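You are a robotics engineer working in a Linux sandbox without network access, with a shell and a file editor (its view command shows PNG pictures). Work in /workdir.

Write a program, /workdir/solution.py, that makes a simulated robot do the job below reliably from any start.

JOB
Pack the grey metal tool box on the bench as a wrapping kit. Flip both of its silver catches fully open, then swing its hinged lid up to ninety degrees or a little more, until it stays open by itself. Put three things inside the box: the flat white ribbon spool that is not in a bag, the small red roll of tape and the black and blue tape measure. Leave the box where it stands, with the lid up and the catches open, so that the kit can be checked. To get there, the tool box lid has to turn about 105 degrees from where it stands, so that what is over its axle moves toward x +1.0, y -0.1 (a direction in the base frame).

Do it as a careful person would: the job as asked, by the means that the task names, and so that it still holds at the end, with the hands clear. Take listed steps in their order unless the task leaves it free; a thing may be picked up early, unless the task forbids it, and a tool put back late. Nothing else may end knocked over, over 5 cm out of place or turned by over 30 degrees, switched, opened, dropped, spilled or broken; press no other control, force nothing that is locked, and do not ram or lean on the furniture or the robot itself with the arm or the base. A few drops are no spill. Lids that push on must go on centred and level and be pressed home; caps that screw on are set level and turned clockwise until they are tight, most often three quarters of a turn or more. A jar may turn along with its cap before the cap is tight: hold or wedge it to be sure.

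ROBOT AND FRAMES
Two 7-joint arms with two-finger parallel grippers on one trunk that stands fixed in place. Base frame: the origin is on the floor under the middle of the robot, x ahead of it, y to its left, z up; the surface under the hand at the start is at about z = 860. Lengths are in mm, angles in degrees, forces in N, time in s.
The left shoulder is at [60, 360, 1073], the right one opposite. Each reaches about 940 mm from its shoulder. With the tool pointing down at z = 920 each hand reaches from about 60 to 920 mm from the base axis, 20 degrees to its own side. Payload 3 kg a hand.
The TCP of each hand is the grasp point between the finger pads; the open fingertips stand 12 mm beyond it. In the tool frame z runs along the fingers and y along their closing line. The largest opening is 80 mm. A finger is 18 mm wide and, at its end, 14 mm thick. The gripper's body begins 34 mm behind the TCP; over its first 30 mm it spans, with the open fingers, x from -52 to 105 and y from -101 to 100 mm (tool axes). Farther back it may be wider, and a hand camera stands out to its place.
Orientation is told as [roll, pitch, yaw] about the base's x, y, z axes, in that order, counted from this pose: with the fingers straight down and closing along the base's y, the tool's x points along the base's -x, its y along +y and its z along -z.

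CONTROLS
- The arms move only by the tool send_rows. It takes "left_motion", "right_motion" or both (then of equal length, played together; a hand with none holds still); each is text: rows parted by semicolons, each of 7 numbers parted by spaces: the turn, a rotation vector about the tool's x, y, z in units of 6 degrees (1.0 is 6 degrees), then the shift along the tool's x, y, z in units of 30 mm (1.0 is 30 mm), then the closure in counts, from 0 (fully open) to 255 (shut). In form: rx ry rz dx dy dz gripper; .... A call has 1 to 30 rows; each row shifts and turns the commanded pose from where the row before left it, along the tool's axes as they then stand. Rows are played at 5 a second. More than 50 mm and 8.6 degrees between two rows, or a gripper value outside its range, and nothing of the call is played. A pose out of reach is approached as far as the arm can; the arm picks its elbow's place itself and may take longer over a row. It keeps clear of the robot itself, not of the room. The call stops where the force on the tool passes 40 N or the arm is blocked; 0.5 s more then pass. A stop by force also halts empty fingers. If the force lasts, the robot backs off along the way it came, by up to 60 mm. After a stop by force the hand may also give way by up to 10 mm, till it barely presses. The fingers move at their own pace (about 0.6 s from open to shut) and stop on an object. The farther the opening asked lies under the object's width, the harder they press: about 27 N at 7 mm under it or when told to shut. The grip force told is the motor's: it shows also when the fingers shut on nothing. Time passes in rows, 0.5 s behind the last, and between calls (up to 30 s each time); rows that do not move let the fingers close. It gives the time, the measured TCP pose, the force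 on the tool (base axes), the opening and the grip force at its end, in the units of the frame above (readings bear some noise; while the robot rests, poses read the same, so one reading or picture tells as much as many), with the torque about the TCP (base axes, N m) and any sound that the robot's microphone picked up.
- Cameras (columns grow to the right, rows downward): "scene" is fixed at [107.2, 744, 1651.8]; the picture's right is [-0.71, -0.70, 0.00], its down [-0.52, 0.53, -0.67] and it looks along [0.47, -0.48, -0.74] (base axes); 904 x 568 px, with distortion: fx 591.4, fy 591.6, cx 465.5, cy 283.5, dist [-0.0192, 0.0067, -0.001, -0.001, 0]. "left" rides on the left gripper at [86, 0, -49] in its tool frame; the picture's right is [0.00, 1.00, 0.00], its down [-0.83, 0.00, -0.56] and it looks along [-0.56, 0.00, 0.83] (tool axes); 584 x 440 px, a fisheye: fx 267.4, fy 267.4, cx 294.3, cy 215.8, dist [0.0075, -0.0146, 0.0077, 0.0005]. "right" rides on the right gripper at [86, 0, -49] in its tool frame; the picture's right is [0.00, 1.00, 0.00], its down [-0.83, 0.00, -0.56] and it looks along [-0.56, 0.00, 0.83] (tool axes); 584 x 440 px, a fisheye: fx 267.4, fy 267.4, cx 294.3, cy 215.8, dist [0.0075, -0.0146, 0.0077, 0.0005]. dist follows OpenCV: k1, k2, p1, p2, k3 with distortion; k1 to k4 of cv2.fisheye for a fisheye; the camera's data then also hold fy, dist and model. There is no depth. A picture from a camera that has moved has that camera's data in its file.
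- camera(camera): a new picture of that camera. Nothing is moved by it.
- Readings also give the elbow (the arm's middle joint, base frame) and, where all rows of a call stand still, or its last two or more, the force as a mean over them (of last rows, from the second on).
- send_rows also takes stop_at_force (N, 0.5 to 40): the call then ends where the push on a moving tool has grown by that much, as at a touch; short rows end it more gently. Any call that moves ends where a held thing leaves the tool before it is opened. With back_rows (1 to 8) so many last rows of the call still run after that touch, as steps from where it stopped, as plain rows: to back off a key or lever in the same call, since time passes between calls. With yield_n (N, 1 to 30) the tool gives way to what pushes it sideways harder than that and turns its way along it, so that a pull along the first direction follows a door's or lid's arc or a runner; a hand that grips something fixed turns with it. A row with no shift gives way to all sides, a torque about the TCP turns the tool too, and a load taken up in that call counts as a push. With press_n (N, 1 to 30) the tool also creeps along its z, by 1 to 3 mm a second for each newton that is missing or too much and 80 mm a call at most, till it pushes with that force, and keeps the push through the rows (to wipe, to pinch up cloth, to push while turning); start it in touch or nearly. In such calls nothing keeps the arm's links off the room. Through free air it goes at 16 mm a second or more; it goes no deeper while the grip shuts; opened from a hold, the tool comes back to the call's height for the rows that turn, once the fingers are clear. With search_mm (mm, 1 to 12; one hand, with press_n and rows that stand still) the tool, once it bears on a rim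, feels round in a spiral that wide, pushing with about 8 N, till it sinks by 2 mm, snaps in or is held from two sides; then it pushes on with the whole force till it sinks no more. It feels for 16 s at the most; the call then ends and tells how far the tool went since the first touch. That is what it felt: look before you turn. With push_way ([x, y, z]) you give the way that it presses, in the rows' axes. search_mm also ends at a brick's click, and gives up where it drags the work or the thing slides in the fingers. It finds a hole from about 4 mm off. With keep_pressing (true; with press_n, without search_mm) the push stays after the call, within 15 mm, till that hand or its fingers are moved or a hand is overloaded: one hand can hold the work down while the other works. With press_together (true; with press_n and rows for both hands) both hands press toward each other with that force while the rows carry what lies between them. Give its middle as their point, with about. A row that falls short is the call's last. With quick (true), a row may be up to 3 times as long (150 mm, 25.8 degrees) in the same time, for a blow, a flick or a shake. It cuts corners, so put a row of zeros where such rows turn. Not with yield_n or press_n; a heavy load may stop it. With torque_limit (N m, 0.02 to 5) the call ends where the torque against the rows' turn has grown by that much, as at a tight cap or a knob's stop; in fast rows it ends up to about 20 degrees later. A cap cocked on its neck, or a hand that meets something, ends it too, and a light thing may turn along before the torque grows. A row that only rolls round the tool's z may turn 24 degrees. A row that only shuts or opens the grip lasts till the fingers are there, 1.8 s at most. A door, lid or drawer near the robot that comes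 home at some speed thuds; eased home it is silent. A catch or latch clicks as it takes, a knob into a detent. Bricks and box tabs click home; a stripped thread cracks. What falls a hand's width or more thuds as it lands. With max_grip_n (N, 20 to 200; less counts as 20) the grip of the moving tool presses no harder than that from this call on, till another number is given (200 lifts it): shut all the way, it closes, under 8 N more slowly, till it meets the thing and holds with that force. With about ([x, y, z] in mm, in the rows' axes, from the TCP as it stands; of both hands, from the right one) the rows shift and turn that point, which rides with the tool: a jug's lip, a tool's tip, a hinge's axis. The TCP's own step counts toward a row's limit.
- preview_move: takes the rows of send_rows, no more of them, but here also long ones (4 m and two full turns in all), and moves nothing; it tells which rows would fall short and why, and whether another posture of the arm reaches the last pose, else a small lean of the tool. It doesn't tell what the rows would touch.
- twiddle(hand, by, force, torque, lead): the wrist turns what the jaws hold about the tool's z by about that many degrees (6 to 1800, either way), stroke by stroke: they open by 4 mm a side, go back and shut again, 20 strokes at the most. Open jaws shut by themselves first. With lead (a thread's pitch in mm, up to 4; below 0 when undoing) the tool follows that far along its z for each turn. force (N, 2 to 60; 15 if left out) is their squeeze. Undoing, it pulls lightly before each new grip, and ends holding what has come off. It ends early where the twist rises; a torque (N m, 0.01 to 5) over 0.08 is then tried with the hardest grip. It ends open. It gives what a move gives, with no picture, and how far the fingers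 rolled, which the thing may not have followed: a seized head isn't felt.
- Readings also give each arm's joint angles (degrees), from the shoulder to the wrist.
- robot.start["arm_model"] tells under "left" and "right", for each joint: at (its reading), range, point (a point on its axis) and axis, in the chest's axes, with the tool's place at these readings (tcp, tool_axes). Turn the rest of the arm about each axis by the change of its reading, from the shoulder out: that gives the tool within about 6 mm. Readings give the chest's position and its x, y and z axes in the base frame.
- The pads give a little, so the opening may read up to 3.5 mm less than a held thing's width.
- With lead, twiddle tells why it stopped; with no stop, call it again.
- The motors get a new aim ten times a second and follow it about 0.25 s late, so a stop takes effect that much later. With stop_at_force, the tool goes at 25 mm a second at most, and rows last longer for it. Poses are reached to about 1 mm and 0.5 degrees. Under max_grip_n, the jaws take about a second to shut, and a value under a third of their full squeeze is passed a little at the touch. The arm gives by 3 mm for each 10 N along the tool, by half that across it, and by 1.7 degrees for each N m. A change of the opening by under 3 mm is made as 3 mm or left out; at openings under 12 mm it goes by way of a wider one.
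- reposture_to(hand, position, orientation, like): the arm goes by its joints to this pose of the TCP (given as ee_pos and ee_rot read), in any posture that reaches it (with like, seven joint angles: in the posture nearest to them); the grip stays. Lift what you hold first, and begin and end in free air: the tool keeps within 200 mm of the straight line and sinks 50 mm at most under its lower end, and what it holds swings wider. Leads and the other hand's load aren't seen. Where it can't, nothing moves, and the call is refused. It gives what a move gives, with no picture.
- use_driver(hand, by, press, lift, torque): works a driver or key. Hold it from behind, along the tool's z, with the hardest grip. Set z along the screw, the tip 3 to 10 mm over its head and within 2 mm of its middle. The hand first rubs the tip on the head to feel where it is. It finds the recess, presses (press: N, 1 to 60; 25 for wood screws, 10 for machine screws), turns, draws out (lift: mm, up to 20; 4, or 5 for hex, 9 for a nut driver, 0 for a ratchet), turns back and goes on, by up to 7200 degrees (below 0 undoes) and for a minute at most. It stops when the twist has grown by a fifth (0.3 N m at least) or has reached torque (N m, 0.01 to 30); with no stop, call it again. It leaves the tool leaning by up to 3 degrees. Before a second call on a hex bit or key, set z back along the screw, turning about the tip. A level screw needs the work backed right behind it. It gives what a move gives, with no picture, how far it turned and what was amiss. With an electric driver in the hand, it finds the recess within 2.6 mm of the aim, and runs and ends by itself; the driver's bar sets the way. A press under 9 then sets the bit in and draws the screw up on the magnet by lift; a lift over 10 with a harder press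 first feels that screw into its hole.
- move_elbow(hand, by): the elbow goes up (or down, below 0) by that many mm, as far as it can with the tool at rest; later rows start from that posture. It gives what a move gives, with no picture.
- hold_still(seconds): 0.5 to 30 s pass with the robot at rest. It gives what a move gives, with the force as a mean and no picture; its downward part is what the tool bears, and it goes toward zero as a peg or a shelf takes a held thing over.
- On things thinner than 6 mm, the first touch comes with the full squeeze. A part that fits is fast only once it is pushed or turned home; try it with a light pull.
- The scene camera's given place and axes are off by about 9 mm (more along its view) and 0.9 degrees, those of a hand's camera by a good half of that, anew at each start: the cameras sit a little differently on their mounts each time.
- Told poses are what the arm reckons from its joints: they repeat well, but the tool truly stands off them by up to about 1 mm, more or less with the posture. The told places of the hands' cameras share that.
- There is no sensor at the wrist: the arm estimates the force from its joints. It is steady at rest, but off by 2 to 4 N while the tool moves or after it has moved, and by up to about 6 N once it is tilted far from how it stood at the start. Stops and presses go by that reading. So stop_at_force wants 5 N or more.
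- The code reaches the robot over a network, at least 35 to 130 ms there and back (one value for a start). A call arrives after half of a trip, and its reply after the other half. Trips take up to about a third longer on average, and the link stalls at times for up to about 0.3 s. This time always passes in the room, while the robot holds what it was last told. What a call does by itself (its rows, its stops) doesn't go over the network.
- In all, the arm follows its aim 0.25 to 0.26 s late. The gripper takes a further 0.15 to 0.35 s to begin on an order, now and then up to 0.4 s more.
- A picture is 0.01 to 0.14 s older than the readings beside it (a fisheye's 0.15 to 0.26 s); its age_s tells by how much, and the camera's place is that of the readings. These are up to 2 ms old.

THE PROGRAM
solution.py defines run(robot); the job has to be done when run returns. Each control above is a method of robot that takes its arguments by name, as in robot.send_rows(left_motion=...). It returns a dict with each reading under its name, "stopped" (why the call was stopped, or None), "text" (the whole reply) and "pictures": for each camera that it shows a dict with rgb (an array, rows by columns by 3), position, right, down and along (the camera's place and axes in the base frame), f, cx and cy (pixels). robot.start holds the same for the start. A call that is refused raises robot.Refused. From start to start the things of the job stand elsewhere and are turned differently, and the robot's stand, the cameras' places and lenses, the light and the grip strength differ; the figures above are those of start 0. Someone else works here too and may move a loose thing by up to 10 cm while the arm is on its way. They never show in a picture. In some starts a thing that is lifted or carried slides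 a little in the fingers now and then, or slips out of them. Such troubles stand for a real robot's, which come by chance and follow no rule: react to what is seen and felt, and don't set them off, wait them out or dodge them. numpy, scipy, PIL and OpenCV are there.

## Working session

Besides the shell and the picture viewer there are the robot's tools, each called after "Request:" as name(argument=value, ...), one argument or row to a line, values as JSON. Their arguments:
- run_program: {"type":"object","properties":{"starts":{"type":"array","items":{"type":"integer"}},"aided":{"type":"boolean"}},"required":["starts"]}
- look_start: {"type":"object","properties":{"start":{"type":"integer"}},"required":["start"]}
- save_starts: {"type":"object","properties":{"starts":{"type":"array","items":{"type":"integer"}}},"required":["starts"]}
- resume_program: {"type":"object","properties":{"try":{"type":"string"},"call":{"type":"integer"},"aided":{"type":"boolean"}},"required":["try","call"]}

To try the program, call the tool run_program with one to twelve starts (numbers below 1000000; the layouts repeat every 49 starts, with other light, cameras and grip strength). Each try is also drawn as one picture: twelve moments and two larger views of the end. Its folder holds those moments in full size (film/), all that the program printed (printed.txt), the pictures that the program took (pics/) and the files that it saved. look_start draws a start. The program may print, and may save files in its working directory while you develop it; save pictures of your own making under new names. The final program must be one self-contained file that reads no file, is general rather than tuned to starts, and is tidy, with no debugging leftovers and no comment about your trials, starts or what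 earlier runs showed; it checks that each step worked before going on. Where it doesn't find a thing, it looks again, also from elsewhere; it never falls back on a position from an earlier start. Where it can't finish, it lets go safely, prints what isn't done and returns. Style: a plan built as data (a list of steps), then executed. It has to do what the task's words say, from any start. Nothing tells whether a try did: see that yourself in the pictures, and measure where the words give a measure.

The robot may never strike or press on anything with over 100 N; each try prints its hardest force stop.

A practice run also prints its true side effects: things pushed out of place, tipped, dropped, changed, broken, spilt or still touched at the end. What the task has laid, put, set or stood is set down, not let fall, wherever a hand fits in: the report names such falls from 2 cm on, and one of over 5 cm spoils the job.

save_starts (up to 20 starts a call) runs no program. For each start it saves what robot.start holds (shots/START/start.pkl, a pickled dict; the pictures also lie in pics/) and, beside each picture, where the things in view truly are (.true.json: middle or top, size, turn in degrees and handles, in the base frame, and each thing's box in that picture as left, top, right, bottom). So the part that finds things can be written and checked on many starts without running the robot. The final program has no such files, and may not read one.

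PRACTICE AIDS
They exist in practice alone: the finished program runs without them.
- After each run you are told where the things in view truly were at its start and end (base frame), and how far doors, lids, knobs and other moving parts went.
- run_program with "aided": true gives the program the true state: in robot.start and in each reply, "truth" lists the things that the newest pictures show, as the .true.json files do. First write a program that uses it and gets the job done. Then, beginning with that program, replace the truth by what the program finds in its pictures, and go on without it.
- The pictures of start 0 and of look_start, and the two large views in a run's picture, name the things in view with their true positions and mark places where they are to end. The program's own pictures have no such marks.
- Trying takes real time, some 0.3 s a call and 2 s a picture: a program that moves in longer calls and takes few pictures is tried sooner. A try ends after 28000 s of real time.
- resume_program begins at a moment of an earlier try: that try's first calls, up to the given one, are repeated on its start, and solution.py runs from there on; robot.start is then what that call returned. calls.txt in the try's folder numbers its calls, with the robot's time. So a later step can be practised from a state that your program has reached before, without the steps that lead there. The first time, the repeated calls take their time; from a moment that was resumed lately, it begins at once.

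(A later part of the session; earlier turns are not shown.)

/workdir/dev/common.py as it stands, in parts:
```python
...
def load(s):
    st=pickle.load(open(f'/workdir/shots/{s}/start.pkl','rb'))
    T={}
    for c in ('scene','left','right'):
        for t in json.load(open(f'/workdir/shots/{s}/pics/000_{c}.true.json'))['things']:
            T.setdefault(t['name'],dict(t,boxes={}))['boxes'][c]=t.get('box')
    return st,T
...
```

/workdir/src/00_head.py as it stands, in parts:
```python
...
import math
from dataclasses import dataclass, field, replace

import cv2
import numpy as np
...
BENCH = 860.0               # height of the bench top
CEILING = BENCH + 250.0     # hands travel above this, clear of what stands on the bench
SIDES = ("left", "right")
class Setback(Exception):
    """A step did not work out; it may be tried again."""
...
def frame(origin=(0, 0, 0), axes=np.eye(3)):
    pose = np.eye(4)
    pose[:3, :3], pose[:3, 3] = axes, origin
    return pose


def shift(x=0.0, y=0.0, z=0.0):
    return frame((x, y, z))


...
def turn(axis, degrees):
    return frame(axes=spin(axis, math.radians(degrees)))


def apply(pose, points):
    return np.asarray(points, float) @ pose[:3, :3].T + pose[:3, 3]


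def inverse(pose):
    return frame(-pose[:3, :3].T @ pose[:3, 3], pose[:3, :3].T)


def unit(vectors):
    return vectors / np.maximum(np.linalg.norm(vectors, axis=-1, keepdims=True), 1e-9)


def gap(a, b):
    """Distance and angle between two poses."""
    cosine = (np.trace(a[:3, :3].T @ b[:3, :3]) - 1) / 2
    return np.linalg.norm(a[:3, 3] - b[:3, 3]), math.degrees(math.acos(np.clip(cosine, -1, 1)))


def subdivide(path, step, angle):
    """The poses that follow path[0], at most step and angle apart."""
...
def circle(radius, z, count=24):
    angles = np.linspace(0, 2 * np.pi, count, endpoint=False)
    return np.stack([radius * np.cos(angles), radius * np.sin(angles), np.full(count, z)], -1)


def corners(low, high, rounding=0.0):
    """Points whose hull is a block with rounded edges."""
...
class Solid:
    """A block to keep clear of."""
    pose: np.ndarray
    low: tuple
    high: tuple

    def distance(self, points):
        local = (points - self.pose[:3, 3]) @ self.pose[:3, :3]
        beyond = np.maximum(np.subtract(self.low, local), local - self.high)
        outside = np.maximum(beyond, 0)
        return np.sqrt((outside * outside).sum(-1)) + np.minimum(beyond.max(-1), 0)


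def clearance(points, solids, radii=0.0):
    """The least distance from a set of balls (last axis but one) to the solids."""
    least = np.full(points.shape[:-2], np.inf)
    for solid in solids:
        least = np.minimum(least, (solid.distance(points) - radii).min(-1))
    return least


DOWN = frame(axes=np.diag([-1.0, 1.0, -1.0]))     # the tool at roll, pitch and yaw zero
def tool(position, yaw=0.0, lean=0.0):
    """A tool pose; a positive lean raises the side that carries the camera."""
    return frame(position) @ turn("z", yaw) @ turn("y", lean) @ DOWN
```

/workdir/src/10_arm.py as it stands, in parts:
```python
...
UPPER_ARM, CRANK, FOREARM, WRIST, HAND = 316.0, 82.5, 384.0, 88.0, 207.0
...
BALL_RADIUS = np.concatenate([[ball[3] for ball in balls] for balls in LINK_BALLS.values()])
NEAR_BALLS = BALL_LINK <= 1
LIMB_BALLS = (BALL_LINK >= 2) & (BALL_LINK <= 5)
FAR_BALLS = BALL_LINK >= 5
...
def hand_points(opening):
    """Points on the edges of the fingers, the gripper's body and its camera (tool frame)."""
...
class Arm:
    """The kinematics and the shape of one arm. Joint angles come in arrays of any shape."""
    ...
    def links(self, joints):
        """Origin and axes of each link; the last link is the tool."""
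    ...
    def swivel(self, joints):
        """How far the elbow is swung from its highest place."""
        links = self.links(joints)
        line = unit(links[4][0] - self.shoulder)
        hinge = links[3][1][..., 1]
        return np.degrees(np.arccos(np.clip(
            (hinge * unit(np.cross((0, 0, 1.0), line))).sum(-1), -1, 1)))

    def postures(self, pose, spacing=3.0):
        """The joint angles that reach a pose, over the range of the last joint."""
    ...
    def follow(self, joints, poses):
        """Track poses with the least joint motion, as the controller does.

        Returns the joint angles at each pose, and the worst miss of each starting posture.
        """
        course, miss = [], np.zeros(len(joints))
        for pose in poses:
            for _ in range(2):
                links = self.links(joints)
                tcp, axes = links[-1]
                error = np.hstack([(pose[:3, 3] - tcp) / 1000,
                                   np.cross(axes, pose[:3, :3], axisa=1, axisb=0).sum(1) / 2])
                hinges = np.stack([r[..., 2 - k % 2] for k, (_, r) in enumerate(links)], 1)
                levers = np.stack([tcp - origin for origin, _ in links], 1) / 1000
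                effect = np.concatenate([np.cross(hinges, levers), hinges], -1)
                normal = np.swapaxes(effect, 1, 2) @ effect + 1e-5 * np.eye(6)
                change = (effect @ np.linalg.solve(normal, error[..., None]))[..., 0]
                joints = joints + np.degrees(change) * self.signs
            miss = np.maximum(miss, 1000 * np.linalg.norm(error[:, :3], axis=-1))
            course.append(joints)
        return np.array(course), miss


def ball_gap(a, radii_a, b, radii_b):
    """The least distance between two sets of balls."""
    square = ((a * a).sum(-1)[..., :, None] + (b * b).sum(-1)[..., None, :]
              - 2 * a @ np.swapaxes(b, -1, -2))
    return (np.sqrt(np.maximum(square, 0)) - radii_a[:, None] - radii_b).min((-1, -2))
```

```bash
cd /workdir && cat dev/common.py && cat dev/lib0.py && cat dev/e5.py | head -120
```

```text
import pickle, json, glob, numpy as np
def load(s):
    st=pickle.load(open(f'/workdir/shots/{s}/start.pkl','rb'))
    T={}
    for c in ('scene','left','right'):
        for t in json.load(open(f'/workdir/shots/{s}/pics/000_{c}.true.json'))['things']:
            T.setdefault(t['name'],dict(t,boxes={}))['boxes'][c]=t.get('box')
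    return st,T
import cv2
def project(pic, P):
    P=np.asarray(P,float); d=P-pic['position']
    x,y,z=d@pic['right'],d@pic['down'],d@pic['along']
    k=pic['dist']
    if pic['model']=='fisheye':
        r=np.hypot(x,y)+1e-9; th=np.arctan2(r,z)
        s=th*(1+k[0]*th**2+k[1]*th**4+k[2]*th**6+k[3]*th**8)/r
        u,v=x*s,y*s
    else:
        x,y=x/z,y/z; r2=x*x+y*y; s=1+k[0]*r2+k[1]*r2*r2+k[4]*r2**3
        u=x*s+2*k[2]*x*y+k[3]*(r2+2*x*x); v=y*s+k[2]*(r2+2*y*y)+2*k[3]*x*y
    return np.stack([pic['cx']+pic['f']*u,pic['cy']+pic['fy']*v],-1)
import sys; sys.path.insert(0,'/workdir/dev')
def ortho(pic,o,u,v,ur,vr,s=6,grid=10):
    us=np.arange(ur[0],ur[1],1/s); vs=np.arange(vr[1],vr[0],-1/s)
    P=o+us[None,:,None]*u+vs[:,None,None]*v
    m=project(pic,P).astype(np.float32)
    im=cv2.remap(np.ascontiguousarray(pic['rgb'][...,::-1]),m[...,0],m[...,1],cv2.INTER_CUBIC)
    if grid:
        ov=im.copy()
        for a in range(int(np.ceil(ur[0]/grid))*grid,int(ur[1]),grid):
            x=int((a-ur[0])*s); cv2.line(ov,(x,0),(x,im.shape[0]),(0,255,255),1); cv2.putText(im,str(a),(x+2,10),0,.35,(0,0,255))
        for a in range(int(np.ceil(vr[0]/grid))*grid,int(vr[1]),grid):
            y=int((vr[1]-a)*s); cv2.line(ov,(0,y),(im.shape[1],y),(0,255,255),1); cv2.putText(im,str(a),(2,y-2),0,.35,(0,0,255))
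        im=cv2.addWeighted(im,.8,ov,.2,0)
    return im
def pk(run,n):
    r=pickle.load(open(glob.glob(f'/workdir/runs/{run}*/{n}.pkl')[0],'rb')); return list(r['pictures'].values())[0]
def tile(ims,n,name='m0'):
    h=max(i.shape[0] for i in ims); w=max(i.shape[1] for i in ims)
    ims=[cv2.copyMakeBorder(i if i.ndim==3 else cv2.cvtColor(i,cv2.COLOR_GRAY2BGR),0,h-i.shape[0],0,w-i.shape[1],cv2.BORDER_CONSTANT) for i in ims]
    while len(ims)%n: ims.append(ims[0]*0)
    cv2.imwrite(f'/workdir/dev/{name}.png',np.vstack([np.hstack(ims[i:i+n]) for i in range(0,len(ims),n)]))
import math, pickle
import numpy as np, cv2
from scipy.spatial.transform import Rotation as Rot
R0=np.diag([-1.,1.,-1.])
def rot(axis,deg):
    a=np.asarray(axis,float); return Rot.from_rotvec(a/np.linalg.norm(a)*math.radians(deg)).as_matrix()
def rpy2R(r): return Rot.from_euler('xyz',r,degrees=True).as_matrix()@R0
def R2rpy(R): return Rot.from_matrix(R@R0).as_euler('xyz',degrees=True)
def unit(v): v=np.asarray(v,float); return v/np.linalg.norm(v)
def frame(z,x):
    z=unit(z); x=np.asarray(x,float); x=unit(x-z*(x@z)); return np.stack([x,np.cross(z,x),z],1)
class Rig:
    def __init__(s,robot):
        s.r=robot; s.last=robot.start; s.grip={'left':0,'right':0}; s.n=0
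    def pose(s,h): return np.array(s.last[h+'_ee_pos']),rpy2R(s.last[h+'_ee_rot'])
    def rows(s,h,poses,grip,step=45,turn=8):
        p,R=s.pose(h); out=[]
        for p1,R1 in poses:
            p1=np.asarray(p1,float); w=Rot.from_matrix(R.T@R1).as_rotvec(degrees=True)
            n=max(1,math.ceil(max(np.linalg.norm(p1-p)/step,np.linalg.norm(w)/turn)))
            d=(p1-p)/n
            for i in range(n):
                out.append(' '.join(f'{v:.4f}' for v in (*(w/n/6),*(R.T@d/30)))+f' {grip}')
                R=R@Rot.from_rotvec(w/n,degrees=True).as_matrix()
            p=p1
        return out
    def go(s,h,poses,grip=None,step=45,turn=8,**k):
        if grip is not None: s.grip[h]=grip
        rows=s.rows(h,poses,s.grip[h],step,turn)
        for i in range(0,len(rows),30):
            s.last=s.r.send_rows(**{h+'_motion':';'.join(rows[i:i+30])},**k)
            if s.last['stopped']: break
        p,R=s.pose(h)
        print(h,'t',s.last['time_s'],'err',np.round(p-poses[-1][0],1),round(np.degrees(Rot.from_matrix(R.T@poses[-1][1]).magnitude()),1),'F',s.last[h+'_contact_force'],'open',s.last[h+'_opening'],'q',s.last[h+'_joint angles'],s.last['stopped'],list(s.last.get('pictures',{})))
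        return s.last
    def snap(s,c,name):
        r=s.r.camera(camera=c); pickle.dump(r,open(f'{name}.pkl','wb')); return r
def truth(r): return {t['name']:t for t in (r['truth']['things'] if isinstance(r['truth'],dict) else r['truth'])}
def boxframe(T):
    b=T['tool box']; c=np.array(b['centre']); c[2]=860
    return c,rot([0,0,1],b['yaw'])
def lookat(eye,target,down):
    # tool pose that puts the hand camera at eye looking at target
    a=unit(np.asarray(target,float)-eye); d=unit(np.asarray(down,float)-a*(a@down)); r=np.cross(d,a)
    C=np.stack([r,d,a],1); Ct=np.array([[0,1,0],[-.827,0,-.5623],[-.5623,0,.827]]).T
    R=C@Ct.T; R=Rot.from_matrix(R).as_matrix()
    return eye-R@np.array([86,0,-49.]),R
def swiv(side,q):
    F=frames(side,np.array(q)); S=np.array([60,360 if side=='left' else -360,1073.]); w=F[5][0]-S; w/=np.linalg.norm(w,axis=-1,keepdims=True)
    n=np.cross([0,0,1.],w); n/=np.linalg.norm(n,axis=-1,keepdims=True); up=np.cross(w,n); e=F[4][0]-S
    return np.degrees(np.arctan2((e*n).sum(-1),(e*up).sum(-1)))
def run(robot):
    g=Rig(robot); log=[]
    def rec(h,tag): q=g.last[h+'_joint angles']; print('    ',tag,round(float(swiv(h,q)),1),g.last['time_s']); log.append((h,tag,q,g.last['time_s']))
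    for h,P,R,sw in (('right',np.array([560,-300,1250.]),rot([0,1,0],20)@R0,-55),('right',np.array([520,-300,1250.]),rot([0,0,1],170)@R0,-30),('right',np.array([560,-500,1250.]),R0,20),('left',np.array([560,50,1250.]),rot([0,1,0],15)@R0,55)):
        q=ik(h,P,R,np.arange(-204,115,1.)).reshape(-1,7); q=q[np.all((q>LO+4)&(q<HI-4),-1)&(abs(q[:,4])<100)]; q=q[abs(swiv(h,q)-sw).argmin()]
        print('want',np.round(q,1),swiv(h,q))
        try:
            g.last=robot.reposture_to(hand=h,position=P.tolist(),orientation=R2rpy(R).tolist(),like=q.tolist())
        except robot.Refused as e: print('REF',e); continue
        print([l for l in g.last['text'].split('\n') if not l.startswith(('left_','right_','chest'))],g.last[h+'_joint angles'],g.pose(h)[0]); rec(h,'rep')
        g.go(h,[(P,R)]*10); rec(h,'still')
        for k in range(1,4): g.go(h,[(P-[0,0,60*k],R)],step=20); rec(h,'down')
        g.go(h,[(P,R)]); rec(h,'up')
        g.go(h,[(P-[0,0,60],R)],step=4,stop_at_force=10); rec(h,'slow')
        g.go(h,[(P,rot([0,0,1],-40)@R)]); rec(h,'yaw')
        g.go(h,[(P+[-100,100,0],rot([0,0,1],-40)@R)]); rec(h,'side')
        g.last=robot.move_elbow(hand=h,by=-30); print(g.last[h+'_joint angles']); rec(h,'elb')
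    pickle.dump(log,open('log.pkl','wb'))
```

```bash
cd /workdir && cat dev/e2.py && echo ------- && cat dev/e4.py && echo ------ && cat dev/feas2.py && cat shots/0/pics/000_scene.true.json | python3 -c "
import json,sys
d=json.load(sys.stdin)
for k,v in d.items():
    if k!='things': print(k,v)
for t in d['things']: print(t)"
```

```text
def now(g,cam='scene'):
    T=truth(g.r.camera(camera=cam)); print({k:(v.get('now'),v['centre'],v.get('yaw'),v.get('tilt')) for k,v in T.items() if 'tool box' in k or 'spool' in k})
def run(robot):
    g=Rig(robot); T=truth(robot.start); c,B=boxframe(T)
    W=lambda *v: c+B@np.array(v,float)
    def tl(tilt,yaw=0): return B@rot([1,0,0],tilt)@rot([0,0,1],yaw)@frame([0,0,-1],[0,-1,0])
    s=np.array(T['ribbon spool']['centre']); s[2]=860
    R=rot([0,1,0],-20)@R0
    g.go('left',[(s+[-20,0,120],R)],grip=255)
    g.go('left',[(s+[-6,5,50],R)])
    g.go('left',[(s+[-4,5,16],R)],step=3,stop_at_force=8); print(g.pose('left')[0]-s); g.snap('left','b0')
    g.go('left',[(s+[-6,5,50],R)])
    g.go('left',[(s+[-45,5,50],R)])
    g.go('left',[(s+[-45,5,16],R)],step=3,stop_at_force=8); print(g.pose('left')[0]-s)
    g.go('left',[(s+[-100,0,200],R)])
    R=tl(12)
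    for px in (120,-120):
        def P(th,r=28,off=-6):
            a=math.radians(th); e=W(px+off*math.cos(a)-r*math.sin(a)+14,-119,102+off*math.sin(a)+r*math.cos(a))
            return e-12*R[:,2]
        g.go('right',[(P(-25)+[0,0,100],R),(P(-25),R)],grip=255)
        for th in range(-10,91,10):
            g.go('right',[(P(th),R)],step=3,stop_at_force=15); print(th,np.round(B.T@g.last['right_contact_force'],1))
            if th in(10,40,70,80,90): now(g,'right')
        g.go('right',[(P(80)+[0,0,100],R)]); now(g,'right')
    hinge=W(0,98,120)
    def H(th): return hinge+B@rot([1,0,0],-th)@np.array([0,-98,51.])
    R=tl(0,-90)
    g.go('right',[(H(0)+[0,0,80],R)],grip=100)
    g.go('right',[(H(0),R)],step=10,stop_at_force=10)
    g.go('right',[(H(0),R)]*5,grip=255)
    for th in range(5,41,5):
        g.go('right',[(H(th),tl(-th*0.6,-90))],step=5); print(th,np.round(B.T@g.last['right_contact_force'],1))
    now(g); g.snap('right','a0')
    g.go('right',[(H(th),tl(-th*0.6,-90)) for th in range(35,9,-5)],step=5); now(g)
    g.go('right',[g.pose('right')]*5,grip=100); print(g.last['text']); now(g)
    g.go('right',[(H(0)+[0,0,150],R)]); now(g)
-------
def now(g,cam='scene'):
    T=truth(g.r.camera(camera=cam)); print('   NOW',{k[-9:]:(v.get('now'),v['centre'],v.get('yaw')) for k,v in T.items() if k in('tool box','tool box lid')})
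def run(robot):
    g=Rig(robot); T=truth(robot.start); c,B=boxframe(T)
    W=lambda *v: c+B@np.array(v,float)
    def tl(tilt,yaw=0): return B@rot([1,0,0],tilt)@rot([0,0,1],yaw)@frame([0,0,-1],[0,-1,0])
    R=tl(12)
    for px in (-120,120):
        def P(th,r=28,off=-6):
            a=math.radians(th); e=W(px+off*math.cos(a)-r*math.sin(a)+14,-119,102+off*math.sin(a)+r*math.cos(a))
            return e-12*R[:,2]
        g.go('right',[(P(-25)+[0,0,100],R),(P(-25),R)],grip=255)
        g.go('right',[(P(th),R) for th in range(-10,91,10)]+[(P(80)+[0,0,10],R),(P(80)+[0,0,100],R)])
    hinge=W(0,98,120)
    def G(th,dy=0):
        R=tl(20-40*th/105); pv=hinge+B@rot([1,0,0],-th)@np.array([120,-98-104.5+dy,12.])
        return pv-R@np.array([-4,0,7.]),R
    p,R=G(0)
    g.go('right',[(p+[0,0,60],R)],grip=170)
    g.go('right',[(p,R)],step=10); g.snap('right','a0')
    g.go('right',[(p,R)]*4,grip=255); g.snap('right','a1')
    for a in range(0,100,20):
        g.go('right',[G(th) for th in np.arange(a+2.5,a+21,2.5)]); print('   F',a+20,np.round(B.T@g.last['right_contact_force'],1)); now(g,'right')
    g.go('right',[G(th) for th in (102,104)]); now(g); g.snap('right','a2')
    g.go('right',[G(104)]*4,grip=170); print(g.last.get('heard'))
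    p,R=G(104)
    g.go('right',[(p+[0,0,80],R)]); now(g)
    g.go('right',[(W(0,-40,400),tl(0)),(W(0,20,260),tl(0))],grip=0); g.snap('right','a3'); g.snap('scene','s0')
    g.go('right',[(W(0,30,160),tl(0))]); g.snap('right','a4')
    g.go('right',[(W(0,30,400),tl(0)),(np.array([450,-150,1250.]),R0)])
    p,R=lookat(np.array([450,130,1330.]),np.array([430,-150,1320.]),np.array([0,0,-1.])*-1)
    print(R2rpy(R),p)
    g.go('left',[(np.array([450,250,1300.]),R0),(np.array([450,150,1250.]),rot([0,0,1],-90)@R0),(p,R)]); g.snap('left','b0')
------
from common import *; from lib0 import *; from kin0 import *
import itertools
Lr=rot([1,0,0],-105)
def seg(a,b,n): return np.linspace(a,b,n)
pts=[]
for y in(-1,1):
    for x in(-1,1):
        pts+=[seg((x*20,y*101,-36),(x*22,y*101,-100),6),seg((x*31,y*80,-38),(x*31,y*80,-100),6),seg((x*9,y*50,12),(x*11,y*60,-34),2),seg((x*28,y*88,-105),(x*28,y*88,-145),4)]
    pts+=[seg((-53,y*18,-45),(-53,y*18,-82),3),[(99,y*13,-47),(112,y*13,-66),(92,y*13,-80),(76,y*13,-62)]]
for a in np.arange(0,360,30): pts.append(seg((44*np.cos(np.radians(a)),44*np.sin(np.radians(a)),-105),(44*np.cos(np.radians(a)),44*np.sin(np.radians(a)),-200),8))
pts=np.vstack(pts)
def wall(L):
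    outer=sdbox(L,np.array([-190,-95,0]),np.array([190,95,120])); inner=sdbox(L,np.array([-186,-91,-100]),np.array([186,91,400]))
    return np.maximum(outer,-inner)
for s in (1,24,47,31,43,21,34,33,29,41,46):
    st,T=load(s); c,B=boxframe(T); line=f"{s:2d} {T['tool box']['centre'][:2]} {T['tool box']['yaw']:5.0f} "
    for side in('left','right'):
        line+=' | '+side[0]
        for x in((78,) if side=='left' else (-78,-30,30,78)):
            best=(-99,0); 
            for cam,beta,gam,al in itertools.product((1,-1),(0,15,25,35,45),(-15,0,15),(0,)):
                Rl=rot([0,0,1],gam)@rot([1,0,0],beta)@frame([0,0,-1],[0,cam,0])@rot([1,0,0],al)
                ys=np.arange(-60,61,2.); Pl=np.stack([ys*0+x,ys,ys*0+20],-1); H=Pl[:,None]+pts@Rl.T
                w=np.minimum(wall(H).min(-1),np.where(H[0,:,2].min()<5,-1,99))
                if w.max()<6: continue
                y=ys[w>=6].min(); R=B@Rl; P=c+B@np.array([x,y,20.])
                q=ik(side,P,R,np.arange(-204,115,3.)).reshape(-1,7); ok=np.all((q>LO+4)&(q<HI-4),-1)&(q[:,3]>38); q=q[ok]
                if not len(q): continue
                C,r=vballs(side,q); L=(C-c)@B
                d=np.minimum(sdbox(L,np.array([-190,-95,0]),np.array([190,95,120])),sdbox((L-[0,98,120])@Lr,np.array([-190,-193,0]),np.array([190,-3,22])))
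                d=np.minimum(d,L[...,2]-100); cl=(d-r).min(-1)
                F=frames(side,q); S=np.array([60,360 if side=='left' else -360,1073.]); w=F[5][0]-S; w/=np.linalg.norm(w,axis=-1,keepdims=True)
                n=np.cross([0,0,1.],w); n/=np.linalg.norm(n,axis=-1,keepdims=True); up=np.cross(w,n); e=F[4][0]-S
                sw=np.degrees(np.arctan2((e*n).sum(-1),(e*up).sum(-1)))
                sc=np.minimum(cl,25)-abs(sw)*.1; i=sc.argmax()
                if sc[i]>min(best[0],25)-abs(best[1])*.1: best=(cl[i],sw[i],cam,beta,gam,y)
            line+=' [%3.0f sw%3.0f c%2d b%2d g%3d y%3d]'%best if best[0]>-99 else '    -     '
    print(line)
time_s 0.0
{'name': 'left tool box catch', 'centre': [533.0, -19.0, 980.0], 'handles': [[525.0, -16.0, 985.0]], 'moves': 'turns', 'axis': [-1.0, 0.08, 0.0], 'pivot': [536.0, -25.0, 962.0], 'now': 0.0, 'shut_open': [0.0, 80.0], 'box': [588, 163, 602, 188]}
{'name': 'right tool box catch', 'centre': [513.0, -258.0, 980.0], 'handles': [[505.0, -255.0, 985.0]], 'moves': 'turns', 'axis': [-1.0, 0.08, 0.0], 'pivot': [516.0, -265.0, 962.0], 'now': 0.0, 'shut_open': [0.0, 80.0], 'box': [668, 114, 683, 138]}
{'name': 'tool box lid', 'centre': [626.0, -153.0, 1000.0], 'handles': [[626.0, -153.0, 1030.0]], 'moves': 'turns', 'axis': [0.08, 1.0, 0.0], 'pivot': [724.0, -161.0, 980.0], 'now': -0.0, 'shut_open': [0.0, 105.0], 'box': [495, 65, 695, 187]}
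{'name': 'ribbon spool', 'centre': [927.0, 447.0, 872.0], 'size': [135.0, 135.0, 23.0], 'yaw': -90.0, 'tilt': 0, 'foot_top_z': [860.0, 883.0], 'box': [225, 210, 304, 269]}
{'name': 'insulating tape', 'centre': [324.0, 474.0, 869.0], 'size': [62.0, 62.0, 19.0], 'yaw': 180.0, 'tilt': 0, 'foot_top_z': [860.0, 879.0], 'box': [467, 443, 512, 492]}
{'name': 'tool box', 'centre': [626.0, -153.0, 920.0], 'size': [380.0, 190.0, 120.0], 'yaw': -95.0, 'tilt': 0, 'foot_top_z': [860.0, 980.0], 'box': [493, 112, 692, 235]}
{'name': 'tape measure', 'centre': [394.0, 330.0, 893.0], 'size': [72.0, 32.0, 67.0], 'yaw': -91.0, 'tilt': 1, 'foot_top_z': [860.0, 927.0], 'box': [497, 341, 544, 395]}
{'name': 'small white box', 'centre': [698.0, 183.0, 890.0], 'size': [84.0, 86.0, 61.0], 'yaw': -81.0, 'tilt': 0, 'foot_top_z': [860.0, 921.0], 'box': [418, 190, 482, 256]}
{'name': 'bagged tool handle', 'centre': [648.0, 322.0, 871.0], 'size': [103.0, 154.0, 23.0], 'yaw': -54.0, 'tilt': 0, 'foot_top_z': [860.0, 883.0], 'box': [369, 256, 462, 313]}
{'name': 'barcode scanner trigger', 'centre': [868.0, -379.0, 985.0], 'handles': [[866.0, -371.0, 980.0]], 'moves': 'turns', 'axis': [-0.94, -0.34, 0.0], 'pivot': [870.0, -384.0, 1004.0], 'now': -0.0, 'shut_open': [0.0, 12.0], 'box': [566, 35, 575, 49]}
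{'name': 'barcode scanner', 'centre': [880.0, -410.0, 956.0], 'size': [66.0, 115.0, 193.0], 'yaw': -160.0, 'tilt': 0, 'foot_top_z': [860.0, 1053.0], 'handles': [[881.0, -413.0, 935.0]], 'box': [551, 5, 593, 93]}
{'name': 'bagged spoon', 'centre': [685.0, 450.0, 867.0], 'size': [74.0, 263.0, 14.0], 'yaw': -70.0, 'tilt': 0, 'foot_top_z': [860.0, 874.0], 'box': [273, 277, 416, 354]}
{'name': 'bagged pink case', 'centre': [854.0, 245.0, 876.0], 'size': [76.0, 159.0, 32.0], 'yaw': -70.0, 'tilt': 0, 'foot_top_z': [860.0, 892.0], 'box': [335, 187, 416, 232]}
{'name': 'bagged strap', 'centre': [799.0, 372.0, 869.0], 'size': [142.0, 155.0, 18.0], 'yaw': -78.0, 'tilt': 0, 'foot_top_z': [860.0, 878.0], 'box': [282, 219, 394, 294]}
```

View /workdir/start0/pics/000_scene.png

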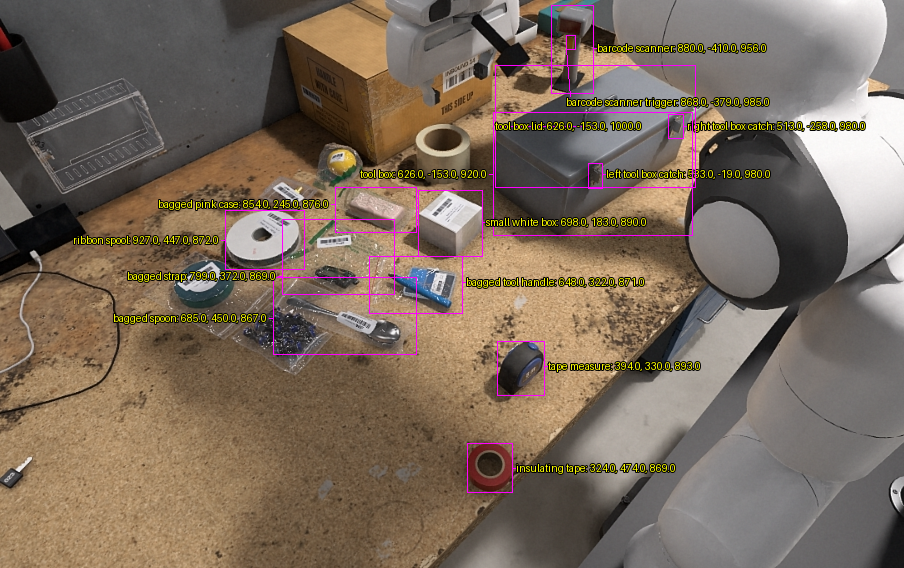

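```bash
cd /workdir && cat > src/20_rig.py <<'EOF'

# ---------------------------------------------------------------- the robot

class Rig:
    """The robot: what it last reported, and the calls that move it."""

    def __init__(self, robot):
        self.robot, self.reading = robot, robot.start
        self.arms = {side: Arm(side, robot.start) for side in SIDES}
        self.aim = {side: self.pose(side) for side in SIDES}
        self.closure = dict.fromkeys(SIDES, 0)

    def pose(self, side):
        axes = Rotation.from_euler("xyz", self.reading[side + "_ee_rot"], degrees=True)
        return frame(self.reading[side + "_ee_pos"], axes.as_matrix()) @ DOWN

    def joints(self, side):
        return np.array(self.reading[side + "_joint angles"], float)

    def opening(self, side):
        return self.reading[side + "_opening"]

    def play(self, side, poses, **limits):
        """Send one row for each pose; tells whether all of them were played."""
        for first in range(0, len(poses), 30):
            rows = []
            for pose in poses[first:first + 30]:
                change = inverse(self.aim[side]) @ pose
                twist = Rotation.from_matrix(change[:3, :3]).as_rotvec(degrees=True)
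                numbers = " ".join(f"{v:.4f}" for v in (*twist / 6, *change[:3, 3] / 30))
                rows.append(f"{numbers} {self.closure[side]}")
                self.aim[side] = pose
            self.reading = self.robot.send_rows(**{side + "_motion": ";".join(rows)}, **limits)
            if self.reading["stopped"]:
                self.aim[side] = self.pose(side)
                return False
        return True

    def move(self, side, path, step=30.0, **limits):
        """Go along a path of poses; tells whether the hand got to its end."""
        distance, angle = gap(self.aim[side], self.pose(side))
        if distance > 2.5 or angle > 1.2:
            self.aim[side] = self.pose(side)
        return self.play(side, subdivide([self.aim[side], *path], step, 6.0), **limits)

    def travel(self, side, path, step=30.0, **limits):
        """Go along a path on which nothing should be in the way."""
        if not self.move(side, path, step, **limits) or gap(self.pose(side), path[-1])[0] > 6:
            raise Setback(f"the {side} hand fell short of its aim ({self.reading['stopped']})")

    def jaws(self, side, opening):
        """Drive the fingers to an opening, and tell where they came to rest."""
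        closure = round(255 * (1 - opening / 80))
        if closure != self.closure[side]:
            self.closure[side] = closure
            self.play(side, [self.aim[side]] * 4)
        return self.opening(side)

    def hop(self, side, joints):
        """Go to a posture by the joints."""
        pose = self.arms[side].pose(joints)
        angles = Rotation.from_matrix((pose @ DOWN)[:3, :3]).as_euler("xyz", degrees=True)
        try:
            self.reading = self.robot.reposture_to(hand=side, position=pose[:3, 3].tolist(),
                                                   orientation=angles.tolist(), like=joints.tolist())
        except self.robot.Refused as refusal:
            raise Setback(f"the {side} arm cannot go there ({refusal})") from None
        self.aim[side] = self.pose(side)
        if gap(self.aim[side], pose)[0] > 10:
            raise Setback(f"the {side} arm was stopped on its way ({self.reading['stopped']})")
EOF
cat > src/30_world.py <<'EOF'

# ---------------------------------------------------------------- the box and the things

# The box's frame lies on the bench under its middle; x runs along it, and the hinge is at +y.
HALF_LENGTH, HALF_WIDTH, RIM, LID_TOP, WALL = 190.0, 95.0, 120.0, 142.0, 4.0
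HINGE = shift(0, 98, RIM)
LID_OPEN = 105.0
CATCHES = (-120.0, 120.0)   # x of each catch's pivot, and of the peg on the lid that it hooks over
CATCH_Y, CATCH_Z, CATCH_OPEN = -100.0, 102.0, 80.0
PEG_Y, PEG_Z = -104.5, 132.0


def lid_frame(box, angle):
    """The box's frame, carried along with the lid."""
    return box @ HINGE @ turn("x", -angle) @ inverse(HINGE)


def catch_frame(box, x, angle):
    """A frame on a catch's pivot, carried along with the catch."""
    return box @ shift(x, CATCH_Y, CATCH_Z) @ turn("y", -angle)


def box_solids(box, angle):
    """The four walls, the lid and its handle."""
    x, y, lid = HALF_LENGTH, HALF_WIDTH, lid_frame(box, angle)
    return [Solid(box, (-x, -y, 0), (x, WALL - y, RIM)), Solid(box, (-x, y - WALL, 0), (x, y, RIM)),
            Solid(box, (-x, -y, 0), (WALL - x, y, RIM)), Solid(box, (x - WALL, -y, 0), (x, y, RIM)),
            Solid(lid, (-x, -y, RIM), (x, y, LID_TOP)), Solid(lid, (-54, -6, LID_TOP), (54, 6, 176))]


@dataclass(frozen=True)
class Shape:
    """A thing as it rests on one of its sides; the fingers close along its y."""
    size: tuple
    round: bool
    width: float            # between the pads when it is held
    spread: float           # the opening with which the fingers come and go
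    offset: float = 0.0     # from its middle to the TCP, along the closing line
    waist: float = 0.0      # height of the TCP, if not as low as the fingers allow

    def bounds(self):
        length, width, height = self.size
        return (-length / 2, -width / 2, 0), (length / 2, width / 2, height)

    def points(self):
        if self.round:
            return np.vstack([circle(self.size[0] / 2, z) for z in (0, self.size[2])])
        return corners(*self.bounds())

    def grips(self):
        """Ways to hold it: the tool's lean, and the tool's pose in its frame."""
        for lean in (0, 8, 15, 22, 29, 36):
            lowest = 3 + 12 * math.cos(math.radians(lean)) + 9 * math.sin(math.radians(lean))
            for y in {self.offset, -self.offset}:
                yield lean, tool((0, y, max(self.waist, lowest)), 0, lean)


@dataclass(frozen=True)
class Thing:
    name: str
    shapes: tuple           # the usual one first
    berth: float            # how far from the box's middle it should be stowed


SPOOL = Thing("ribbon spool", (Shape((135, 135, 23), True, 52, 68, offset=41),), berth=108)
ROLL = Thing("roll of tape", (Shape((62, 62, 19), True, 62, 80),), berth=76)
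MEASURE = Thing("tape measure", (Shape((72, 32, 67), False, 32, 62, waist=47),), berth=0)
THINGS = (SPOOL, ROLL, MEASURE)


@dataclass
class Place:
    """Where a thing is; the pose's origin lies under its middle."""
    shape: Shape
    pose: np.ndarray

    def solid(self):
        return Solid(self.pose, *self.shape.bounds(), round=self.shape.round)


@dataclass
class World:
    """What is known of the bench."""
    box: np.ndarray = None
    lid: float = 0.0
    places: dict = field(default_factory=dict)

    def solids(self, but=None):
        things = [place.solid() for thing, place in self.places.items() if thing is not but]
        return things + ([] if self.box is None else box_solids(self.box, self.lid))

    def is_packed(self, thing):
        if thing not in self.places:
            return False
        x, y, z = (inverse(self.box) @ self.places[thing].pose)[:3, 3]
        return abs(x) < HALF_LENGTH and abs(y) < HALF_WIDTH and z < RIM / 2
EOF
cat > src/40_plan.py <<'EOF'

# ---------------------------------------------------------------- planning the arms' motion

GATE = CEILING + 75.0       # height at which the hand begins and ends its work on something
HOVER = 75.0                # the last part of a way down is plumb, and this long
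TRUNK = Solid(np.eye(4), (-500, -230, 0), (-20, 230, 2000))


def layer(top):
    """All that lies ahead of the robot, up to a height."""
    return Solid(np.eye(4), (180, -2000, 0), (2000, 2000, top))


def shortage(value, wanted):
    """A cost that is 0 for what is wanted or more, and 1 for nothing."""
    return np.maximum(0, 1 - value / wanted) ** 2


@dataclass
class Move:
    """A way of doing something: a hand, its path from the gate on, and the posture at the gate."""
    cost: float
    side: str
    path: list
    joints: np.ndarray = None


class Planner:
    def __init__(self, rig, world):
        self.rig, self.world = rig, world
        self.random = np.random.default_rng(0)

    def posture(self, move, starts=None):
        """The move with its best posture and the cost of that, or None if the arm cannot do it."""
        arm = self.rig.arms[move.side]
        if starts is None:
            if not len(arm.postures(move.path[-1], 4.0)):
                return None
            starts = arm.postures(move.path[0], 4.0)
        course, miss = arm.follow(starts, move.path[:1] + subdivide(move.path, 50, 12))
        balls = arm.balls(course)
        limbs, radii = balls[..., LIMB_BALLS, :], BALL_RADIUS[LIMB_BALLS]
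        room = clearance(limbs, self.world.solids() + [TRUNK, layer(BENCH + 75)], radii).min(0)
        own = ball_gap(balls[..., FAR_BALLS, :], BALL_RADIUS[FAR_BALLS],
                       balls[..., NEAR_BALLS, :], BALL_RADIUS[NEAR_BALLS]).min(0)
        slack = arm.slack(course).min(0)
        cost = (12 * shortage(room, 30) + 8 * shortage(own, 40) + 8 * shortage(slack, 14)
                + (arm.swivel(course).max(0) / 45) ** 2 + (course[0, :, 4] / 120) ** 2)
        cost[(miss > 3) | (room < 0) | (own < 0) | (slack < 2)] = np.inf
        if not np.isfinite(cost).any():
            return None
        return replace(move, cost=move.cost + cost.min(), joints=starts[cost.argmin()])

    def best(self, moves, bound=np.inf):
        """The cheapest of the moves that an arm can do for less than the bound, or None."""
        found = None
        for move in sorted(moves, key=lambda move: move.cost):
            if move.cost > bound - 0.3:
                break
            move = self.posture(move)
            if move and move.cost < bound:
                found, bound = move, move.cost
        return found

    def gate(self, side, pose):
        """The pose over a given one, drawn in toward the shoulder if the arm would be stretched."""
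        gate = shift(z=max(0.0, GATE - pose[2, 3])) @ pose
        line = apply(gate, (0, 0, -HAND)) - self.rig.arms[side].shoulder
        excess = np.hypot(*line[:2]) - math.sqrt(max(730.0 ** 2 - line[2] ** 2, 0))
        return shift(*-unit(line[:2]) * max(excess, 0)) @ gate

    def descent(self, side, pose, hover=HOVER):
        return [self.gate(side, pose), shift(z=hover) @ pose, pose]

    def sweep_cost(self, side, starts, ends, load):
        """The cost of straight moves in joint space, infinite for those that are not clear."""
        arm, other = self.rig.arms[side], SIDES[side == "left"]
        joints = starts + np.linspace(0, 1, 19)[:, None, None] * (ends - starts)
        balls, radii = arm.balls(joints), BALL_RADIUS
        tcp, axes = arm.links(joints)[-1]
        solids = self.world.solids() + [TRUNK, layer(CEILING)]
        moving = balls[..., ~NEAR_BALLS, :], radii[~NEAR_BALLS]
        room = np.minimum.reduce([
            clearance(moving[0], solids, moving[1]),
            ball_gap(*moving, self.rig.arms[other].balls(self.rig.joints(other)), radii) - 15,
            ball_gap(balls[..., FAR_BALLS, :], radii[FAR_BALLS],
                     balls[..., NEAR_BALLS, :], radii[NEAR_BALLS])])
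        tilt = np.degrees(np.arccos(np.clip(-axes[..., 2, 2], -1, 1))).max(0)
        if load is not None:
            room = np.minimum(room, clearance(tcp[..., None, :] + load @ np.swapaxes(axes, -1, -2), solids))
        room = room.min(0)
        length = np.linalg.norm(np.diff(tcp, axis=0), axis=-1).sum(0)
        cost = 10 * shortage(room, 35) + length / 300 + np.abs(ends - starts).max(-1) / 100
        return np.where((room > 0) & (tilt < (90 if load is None else 48)), cost, np.inf)

    def route(self, side, goal, load=None):
        """Postures that lead from where the arm is to the goal; the load is points on the tool."""
        arm, start = self.rig.arms[side], self.rig.joints(side)
        stops, cost = [start, goal], self.sweep_cost(side, start[None], goal[None], load)[0]
        plain = np.abs(goal - start).max() / 100 + gap(arm.pose(start), arm.pose(goal))[0] / 300
        for spread in (10, 20, 35, 50):
            if cost < plain + spread / 10:
                break
            vias = start + self.random.uniform(0, 1, (200, 1)) * (goal - start)
            vias = vias + self.random.normal(0, spread, vias.shape)
            vias = vias[arm.slack(vias) > 8]
            costs = (self.sweep_cost(side, start[None], vias, load)
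                     + self.sweep_cost(side, vias, goal[None], load))
            if costs.min(initial=np.inf) < cost:
                stops, cost = [start, vias[costs.argmin()], goal], costs.min()
        if not np.isfinite(cost):
            raise Setback(f"there is no clear way for the {side} arm")
        return [hop for a, b in zip(stops, stops[1:]) for hop in self.hops(arm, a, b)]

    def hops(self, arm, start, end):
        """Split a straight move in joint space until the tool stays near each chord."""
        tcp = arm.links(np.linspace(start, end, 9))[-1][0]
        stray = np.linalg.norm(tcp - np.linspace(tcp[0], tcp[-1], 9), axis=-1).max()
        if stray < 120 and tcp[:, 2].min() > tcp[[0, -1], 2].min() - 25:
            return [end]
        middle = (start + end) / 2
        return self.hops(arm, start, middle) + self.hops(arm, middle, end)

    # -- the catches and the lid

    def box_tool(self, tilt, camera):
        """The tool closing along the box, its wrist tilted to the catches' side, and its camera
        toward the hinge (1) or away from it (-1)."""
        return frame(axes=self.world.box[:3, :3]) @ turn("x", tilt) @ tool((0, 0, 0), -90 * camera)

    def catch_path(self, x, tilt, camera):
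        """One open finger sweeps the catch's fin over and down; the hand stays within the box's length."""
        box, hand = self.world.box, self.box_tool(tilt, camera)
        finger = -54.0 if x < 0 else 40.0
        path = []
        for angle in range(-30, 91, 12):
            edge = apply(catch_frame(box, x, min(angle, CATCH_OPEN + 8)), (-6, -19, 28))
            path.append(shift(*edge - finger * box[:3, 0]) @ hand @ shift(z=-12))
        return [shift(z=HOVER) @ path[0], *path]

    def lid_path(self, x, camera, end_tilt, end_angle):
        """The fingers pinch a peg of the lid, which turns between them as they carry it over."""
        box, path = self.world.box, []
        for part in np.linspace(0, 1, 35):
            peg = apply(lid_frame(box, part * end_angle), (x, PEG_Y, PEG_Z))
            hand = self.box_tool(20 + part * (end_tilt - 20), camera)
            path.append(shift(*peg) @ hand @ shift(-4 * camera, 0, -7))
        before = shift(*box[:3, :3] @ (0, -10, 25)) @ path[0]
        after = shift(*box[:3, :3] @ (0, -15, 45)) @ path[-1]
        return [shift(z=50) @ before, before, *path, after]

    def work_on_box(self, variants):
        """The best of several (cost, recipe) pairs, each recipe making a path for the box's pose.

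        Returns the move, and its recipe.
        """
        moves = {}
        for (cost, recipe), side in itertools.product(variants, SIDES):
            path = recipe()
            away = abs(path[-1][1, 3] - self.rig.arms[side].shoulder[1]) / 200
            moves[recipe, side] = Move(cost + away, side, [self.gate(side, path[0]), *path])
        move = self.best(moves.values())
        if move is None:
            raise Setback("neither arm can reach that part of the box")
        return move, next(recipe for (recipe, _), m in moves.items() if m.path is move.path)

    # -- taking things and setting them down

    def takings(self, side, thing, grip):
        """Moves that take a thing from where it is."""
        place, solids = self.world.places[thing], self.world.solids(but=thing)
        hand = hand_points(place.shape.spread)
        for yaw in range(0, 360, 12 if place.shape.round else 180):
            path = self.descent(side, place.pose @ turn("z", yaw) @ grip)
            room = min(clearance(apply(pose, hand), solids) for pose in subdivide(path, 60, 10))
            if room > 3:
                yield Move(10 * shortage(room, 30), side, path)

    def stowings(self, thing, grip):
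        """Costs and poses of the tool that set a thing on the box's floor."""
        shape, box = self.world.places[thing].shape, self.world.box
        solids = self.world.solids(but=thing)
        hand, body = apply(grip, hand_points(shape.spread)), shape.points()
        across = np.arange(-44.0, 45, 2)
        for yaw, x in itertools.product((80, 90, 100, 260, 270, 280), range(-108, 109, 16)):
            pose = box @ shift(x, 0, WALL) @ turn("z", yaw)
            points = apply(pose, np.vstack([hand, body])) + across[:, None, None] * box[:3, 1]
            room = clearance(points, solids)
            if room.max() > 3:
                cost = 20 * shortage(room.max(), 10) + abs(abs(x) - thing.berth) / 30
                yield cost, shift(*across[room.argmax()] * box[:3, 1]) @ pose @ grip

    def carry(self, thing, targets, sides=SIDES, bound=np.inf):
        """The cheapest way to take a thing and set it down: (cost, grip, taking, setting) or None.

        For a grip, targets gives the costs and the poses of the tool that set the thing down.
        """
        found = None
        for lean, grip in self.world.places[thing].shape.grips():
            base, poses = (lean / 15) ** 2, None
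            for side in sides:
                taking = self.best(self.takings(side, thing, grip), bound - base)
                if taking is None:
                    continue
                poses = list(targets(grip)) if poses is None else poses
                setting = self.best((Move(cost, side, self.descent(side, pose, RIM + 25))
                                     for cost, pose in poses), bound - base - taking.cost)
                if setting:
                    bound = base + taking.cost + setting.cost
                    found = bound, grip, taking, setting
        return found
EOF
python3 - <<'EOF'
import re
p='/workdir/src/00_head.py'; s=open(p).read()
s=s.replace('''    """A block to keep clear of."""
    pose: np.ndarray
    low: tuple
    high: tuple

    def distance(self, points):
        local = (points - self.pose[:3, 3]) @ self.pose[:3, :3]
''','''    """A block, or an upright cylinder, to keep clear of."""
    pose: np.ndarray
    low: tuple
    high: tuple
    round: bool = False

    def distance(self, points):
        local = (points - self.pose[:3, 3]) @ self.pose[:3, :3]
        if self.round:
            local[..., 0], local[..., 1] = np.hypot(local[..., 0], local[..., 1]), 0
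''')
s=s.replace("from dataclasses import dataclass, field, replace\n","from dataclasses import dataclass, field, replace\nfrom functools import partial\n")
open(p,'w').write(s)
p='/workdir/src/10_arm.py'; s=open(p).read()
s=s.replace("for _ in range(2):\n                links","for _ in range(3):\n                links")
open(p,'w').write(s)
EOF
cat > dev/t_plan.py <<'EOF'
import sys,time; sys.path.insert(0,'/workdir/dev')
from common import load
exec(''.join(open(f'/workdir/src/{f}.py').read() for f in ('00_head','10_arm','20_rig','30_world','40_plan')))
NAMES={SPOOL:'ribbon spool',ROLL:'insulating tape',MEASURE:'tape measure'}
class R: pass
def setup(s):
    st,T=load(s); r=R(); r.start=st; rig=Rig(r)
    W=World(); b=T['tool box']; W.box=shift(*b['centre'][:2],BENCH)@turn('z',b['yaw'])
    for th,n in NAMES.items():
        if n in T: W.places[th]=Place(th.shapes[0],shift(*T[n]['centre'][:2],BENCH)@turn('z',T[n]['yaw']))
    return rig,W,Planner(rig,W),T
if __name__=='__main__':
  for s in map(int,sys.argv[1:]):
    rig,W,P,T=setup(s); t0=time.time(); line=f"{s:2d} {T['tool box']['centre'][:2]} {T['tool box']['yaw']:5.0f}"
    for x in CATCHES:
        m,rec=P.work_on_box([(abs(t-12)/6+(c<0),partial(P.catch_path,x,t,c)) for t in (8,12,18) for c in (1,-1)])
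        line+=f' | {m.side[0]} {m.cost:.1f} {rec.args[1:]}'
    m,rec=P.work_on_box([((t+20)/10+(103-a)/5,partial(P.lid_path,x,c,t,a)) for x in CATCHES for c in (1,-1) for t in (-20,-10,0) for a in (103,97) if a+t<=98])
    line+=f' | {m.side[0]} {m.cost:.1f} {rec.args} {time.time()-t0:.0f}s'
    W.lid=105
    for th in THINGS:
        if th not in W.places: line+=' | ??'; continue
        f=P.carry(th,partial(P.stowings,th),bound=14); tag=''
        if f is None:
            tag='S'; W.places[th].pose=shift(450,130,BENCH); sv={k:W.places.pop(k) for k in list(W.places) if k is not th and not W.is_packed(k)}
            f=P.carry(th,partial(P.stowings,th)); W.places.update(sv)
        if f is None: line+=' | NONE'; continue
        c,g,a,b=f; W.places[th].pose=b.path[-1]@inverse(g); L=inverse(W.box)@W.places[th].pose
        line+=f' | {tag}{a.side[0]} {a.cost:.1f}+{b.cost:.1f} l{math.degrees(math.acos(-g[2,2])):.0f} ({L[0,3]:.0f},{L[1,3]:.0f})'
    print(line,f'{time.time()-t0:.0f}s',flush=True)
EOF
OMP_NUM_THREADS=1 timeout 550 python3 dev/t_plan.py 0 1 2 3 21
```

```text
 0 [626.0, -153.0]   -95 | r 1.6 (12, 1) | r 0.8 (12, 1) | r 3.6 (120.0, 1, 0, 97) 0s | l 0.1+1.2 l22 (-108,-4) | l 2.0+0.7 l15 (68,-10) | r 0.0+0.3 l0 (4,-44) 9s
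 1 [478.0, -245.0]    61 | r 0.1 (12, 1) | r 0.5 (12, 1) | r 0.7 (-120.0, 1, -20, 103) 0s | Sr 0.0+0.7 l15 (-108,-10) | r 0.0+0.7 l15 (68,-10) | r 0.3+0.1 l15 (4,-6) 25s
 2 [541.0, -321.0]   -97 | r 0.8 (12, 1) | r 2.3 (8, 1) | r 1.8 (-120.0, 1, -10, 103) 0s | l 0.0+0.4 l15 (-108,-10) | r 0.4+1.2 l15 (68,-10) | r 0.4+0.1 l0 (4,-44) 12s
 3 [685.0, -244.0]   -11 | r 0.1 (12, 1) | r 0.1 (12, 1) | r 1.4 (-120.0, -1, -20, 103) 0s | Sr 0.0+0.7 l15 (-108,-10) | r 0.0+1.3 l0 (68,30) | Sr 0.0+0.1 l0 (4,-44) 10sTraceback (most recent call last):
  File "/workdir/dev/t_plan.py", line 18, in <module>
    m,rec=P.work_on_box([((t+20)/10+(103-a)/5,partial(P.lid_path,x,c,t,a)) for x in CATCHES for c in (1,-1) for t in (-20,-10,0) for a in (103,97) if a+t<=98])
          ~~~~~~~~~~~~~^^^^^^^^^^^^^^^^^^^^^^^^^^^^^^^^^^^^^^^^^^^^^^^^^^^^^^^^^^^^^^^^^^^^^^^^^^^^^^^^^^^^^^^^^^^^^^^^^^^^^^^^^^^^^^^^^^^^^^^^^^^^^^^^^^^^^^^^
  File "<string>", line 603, in work_on_box
Setback: neither arm can reach that part of the box
```

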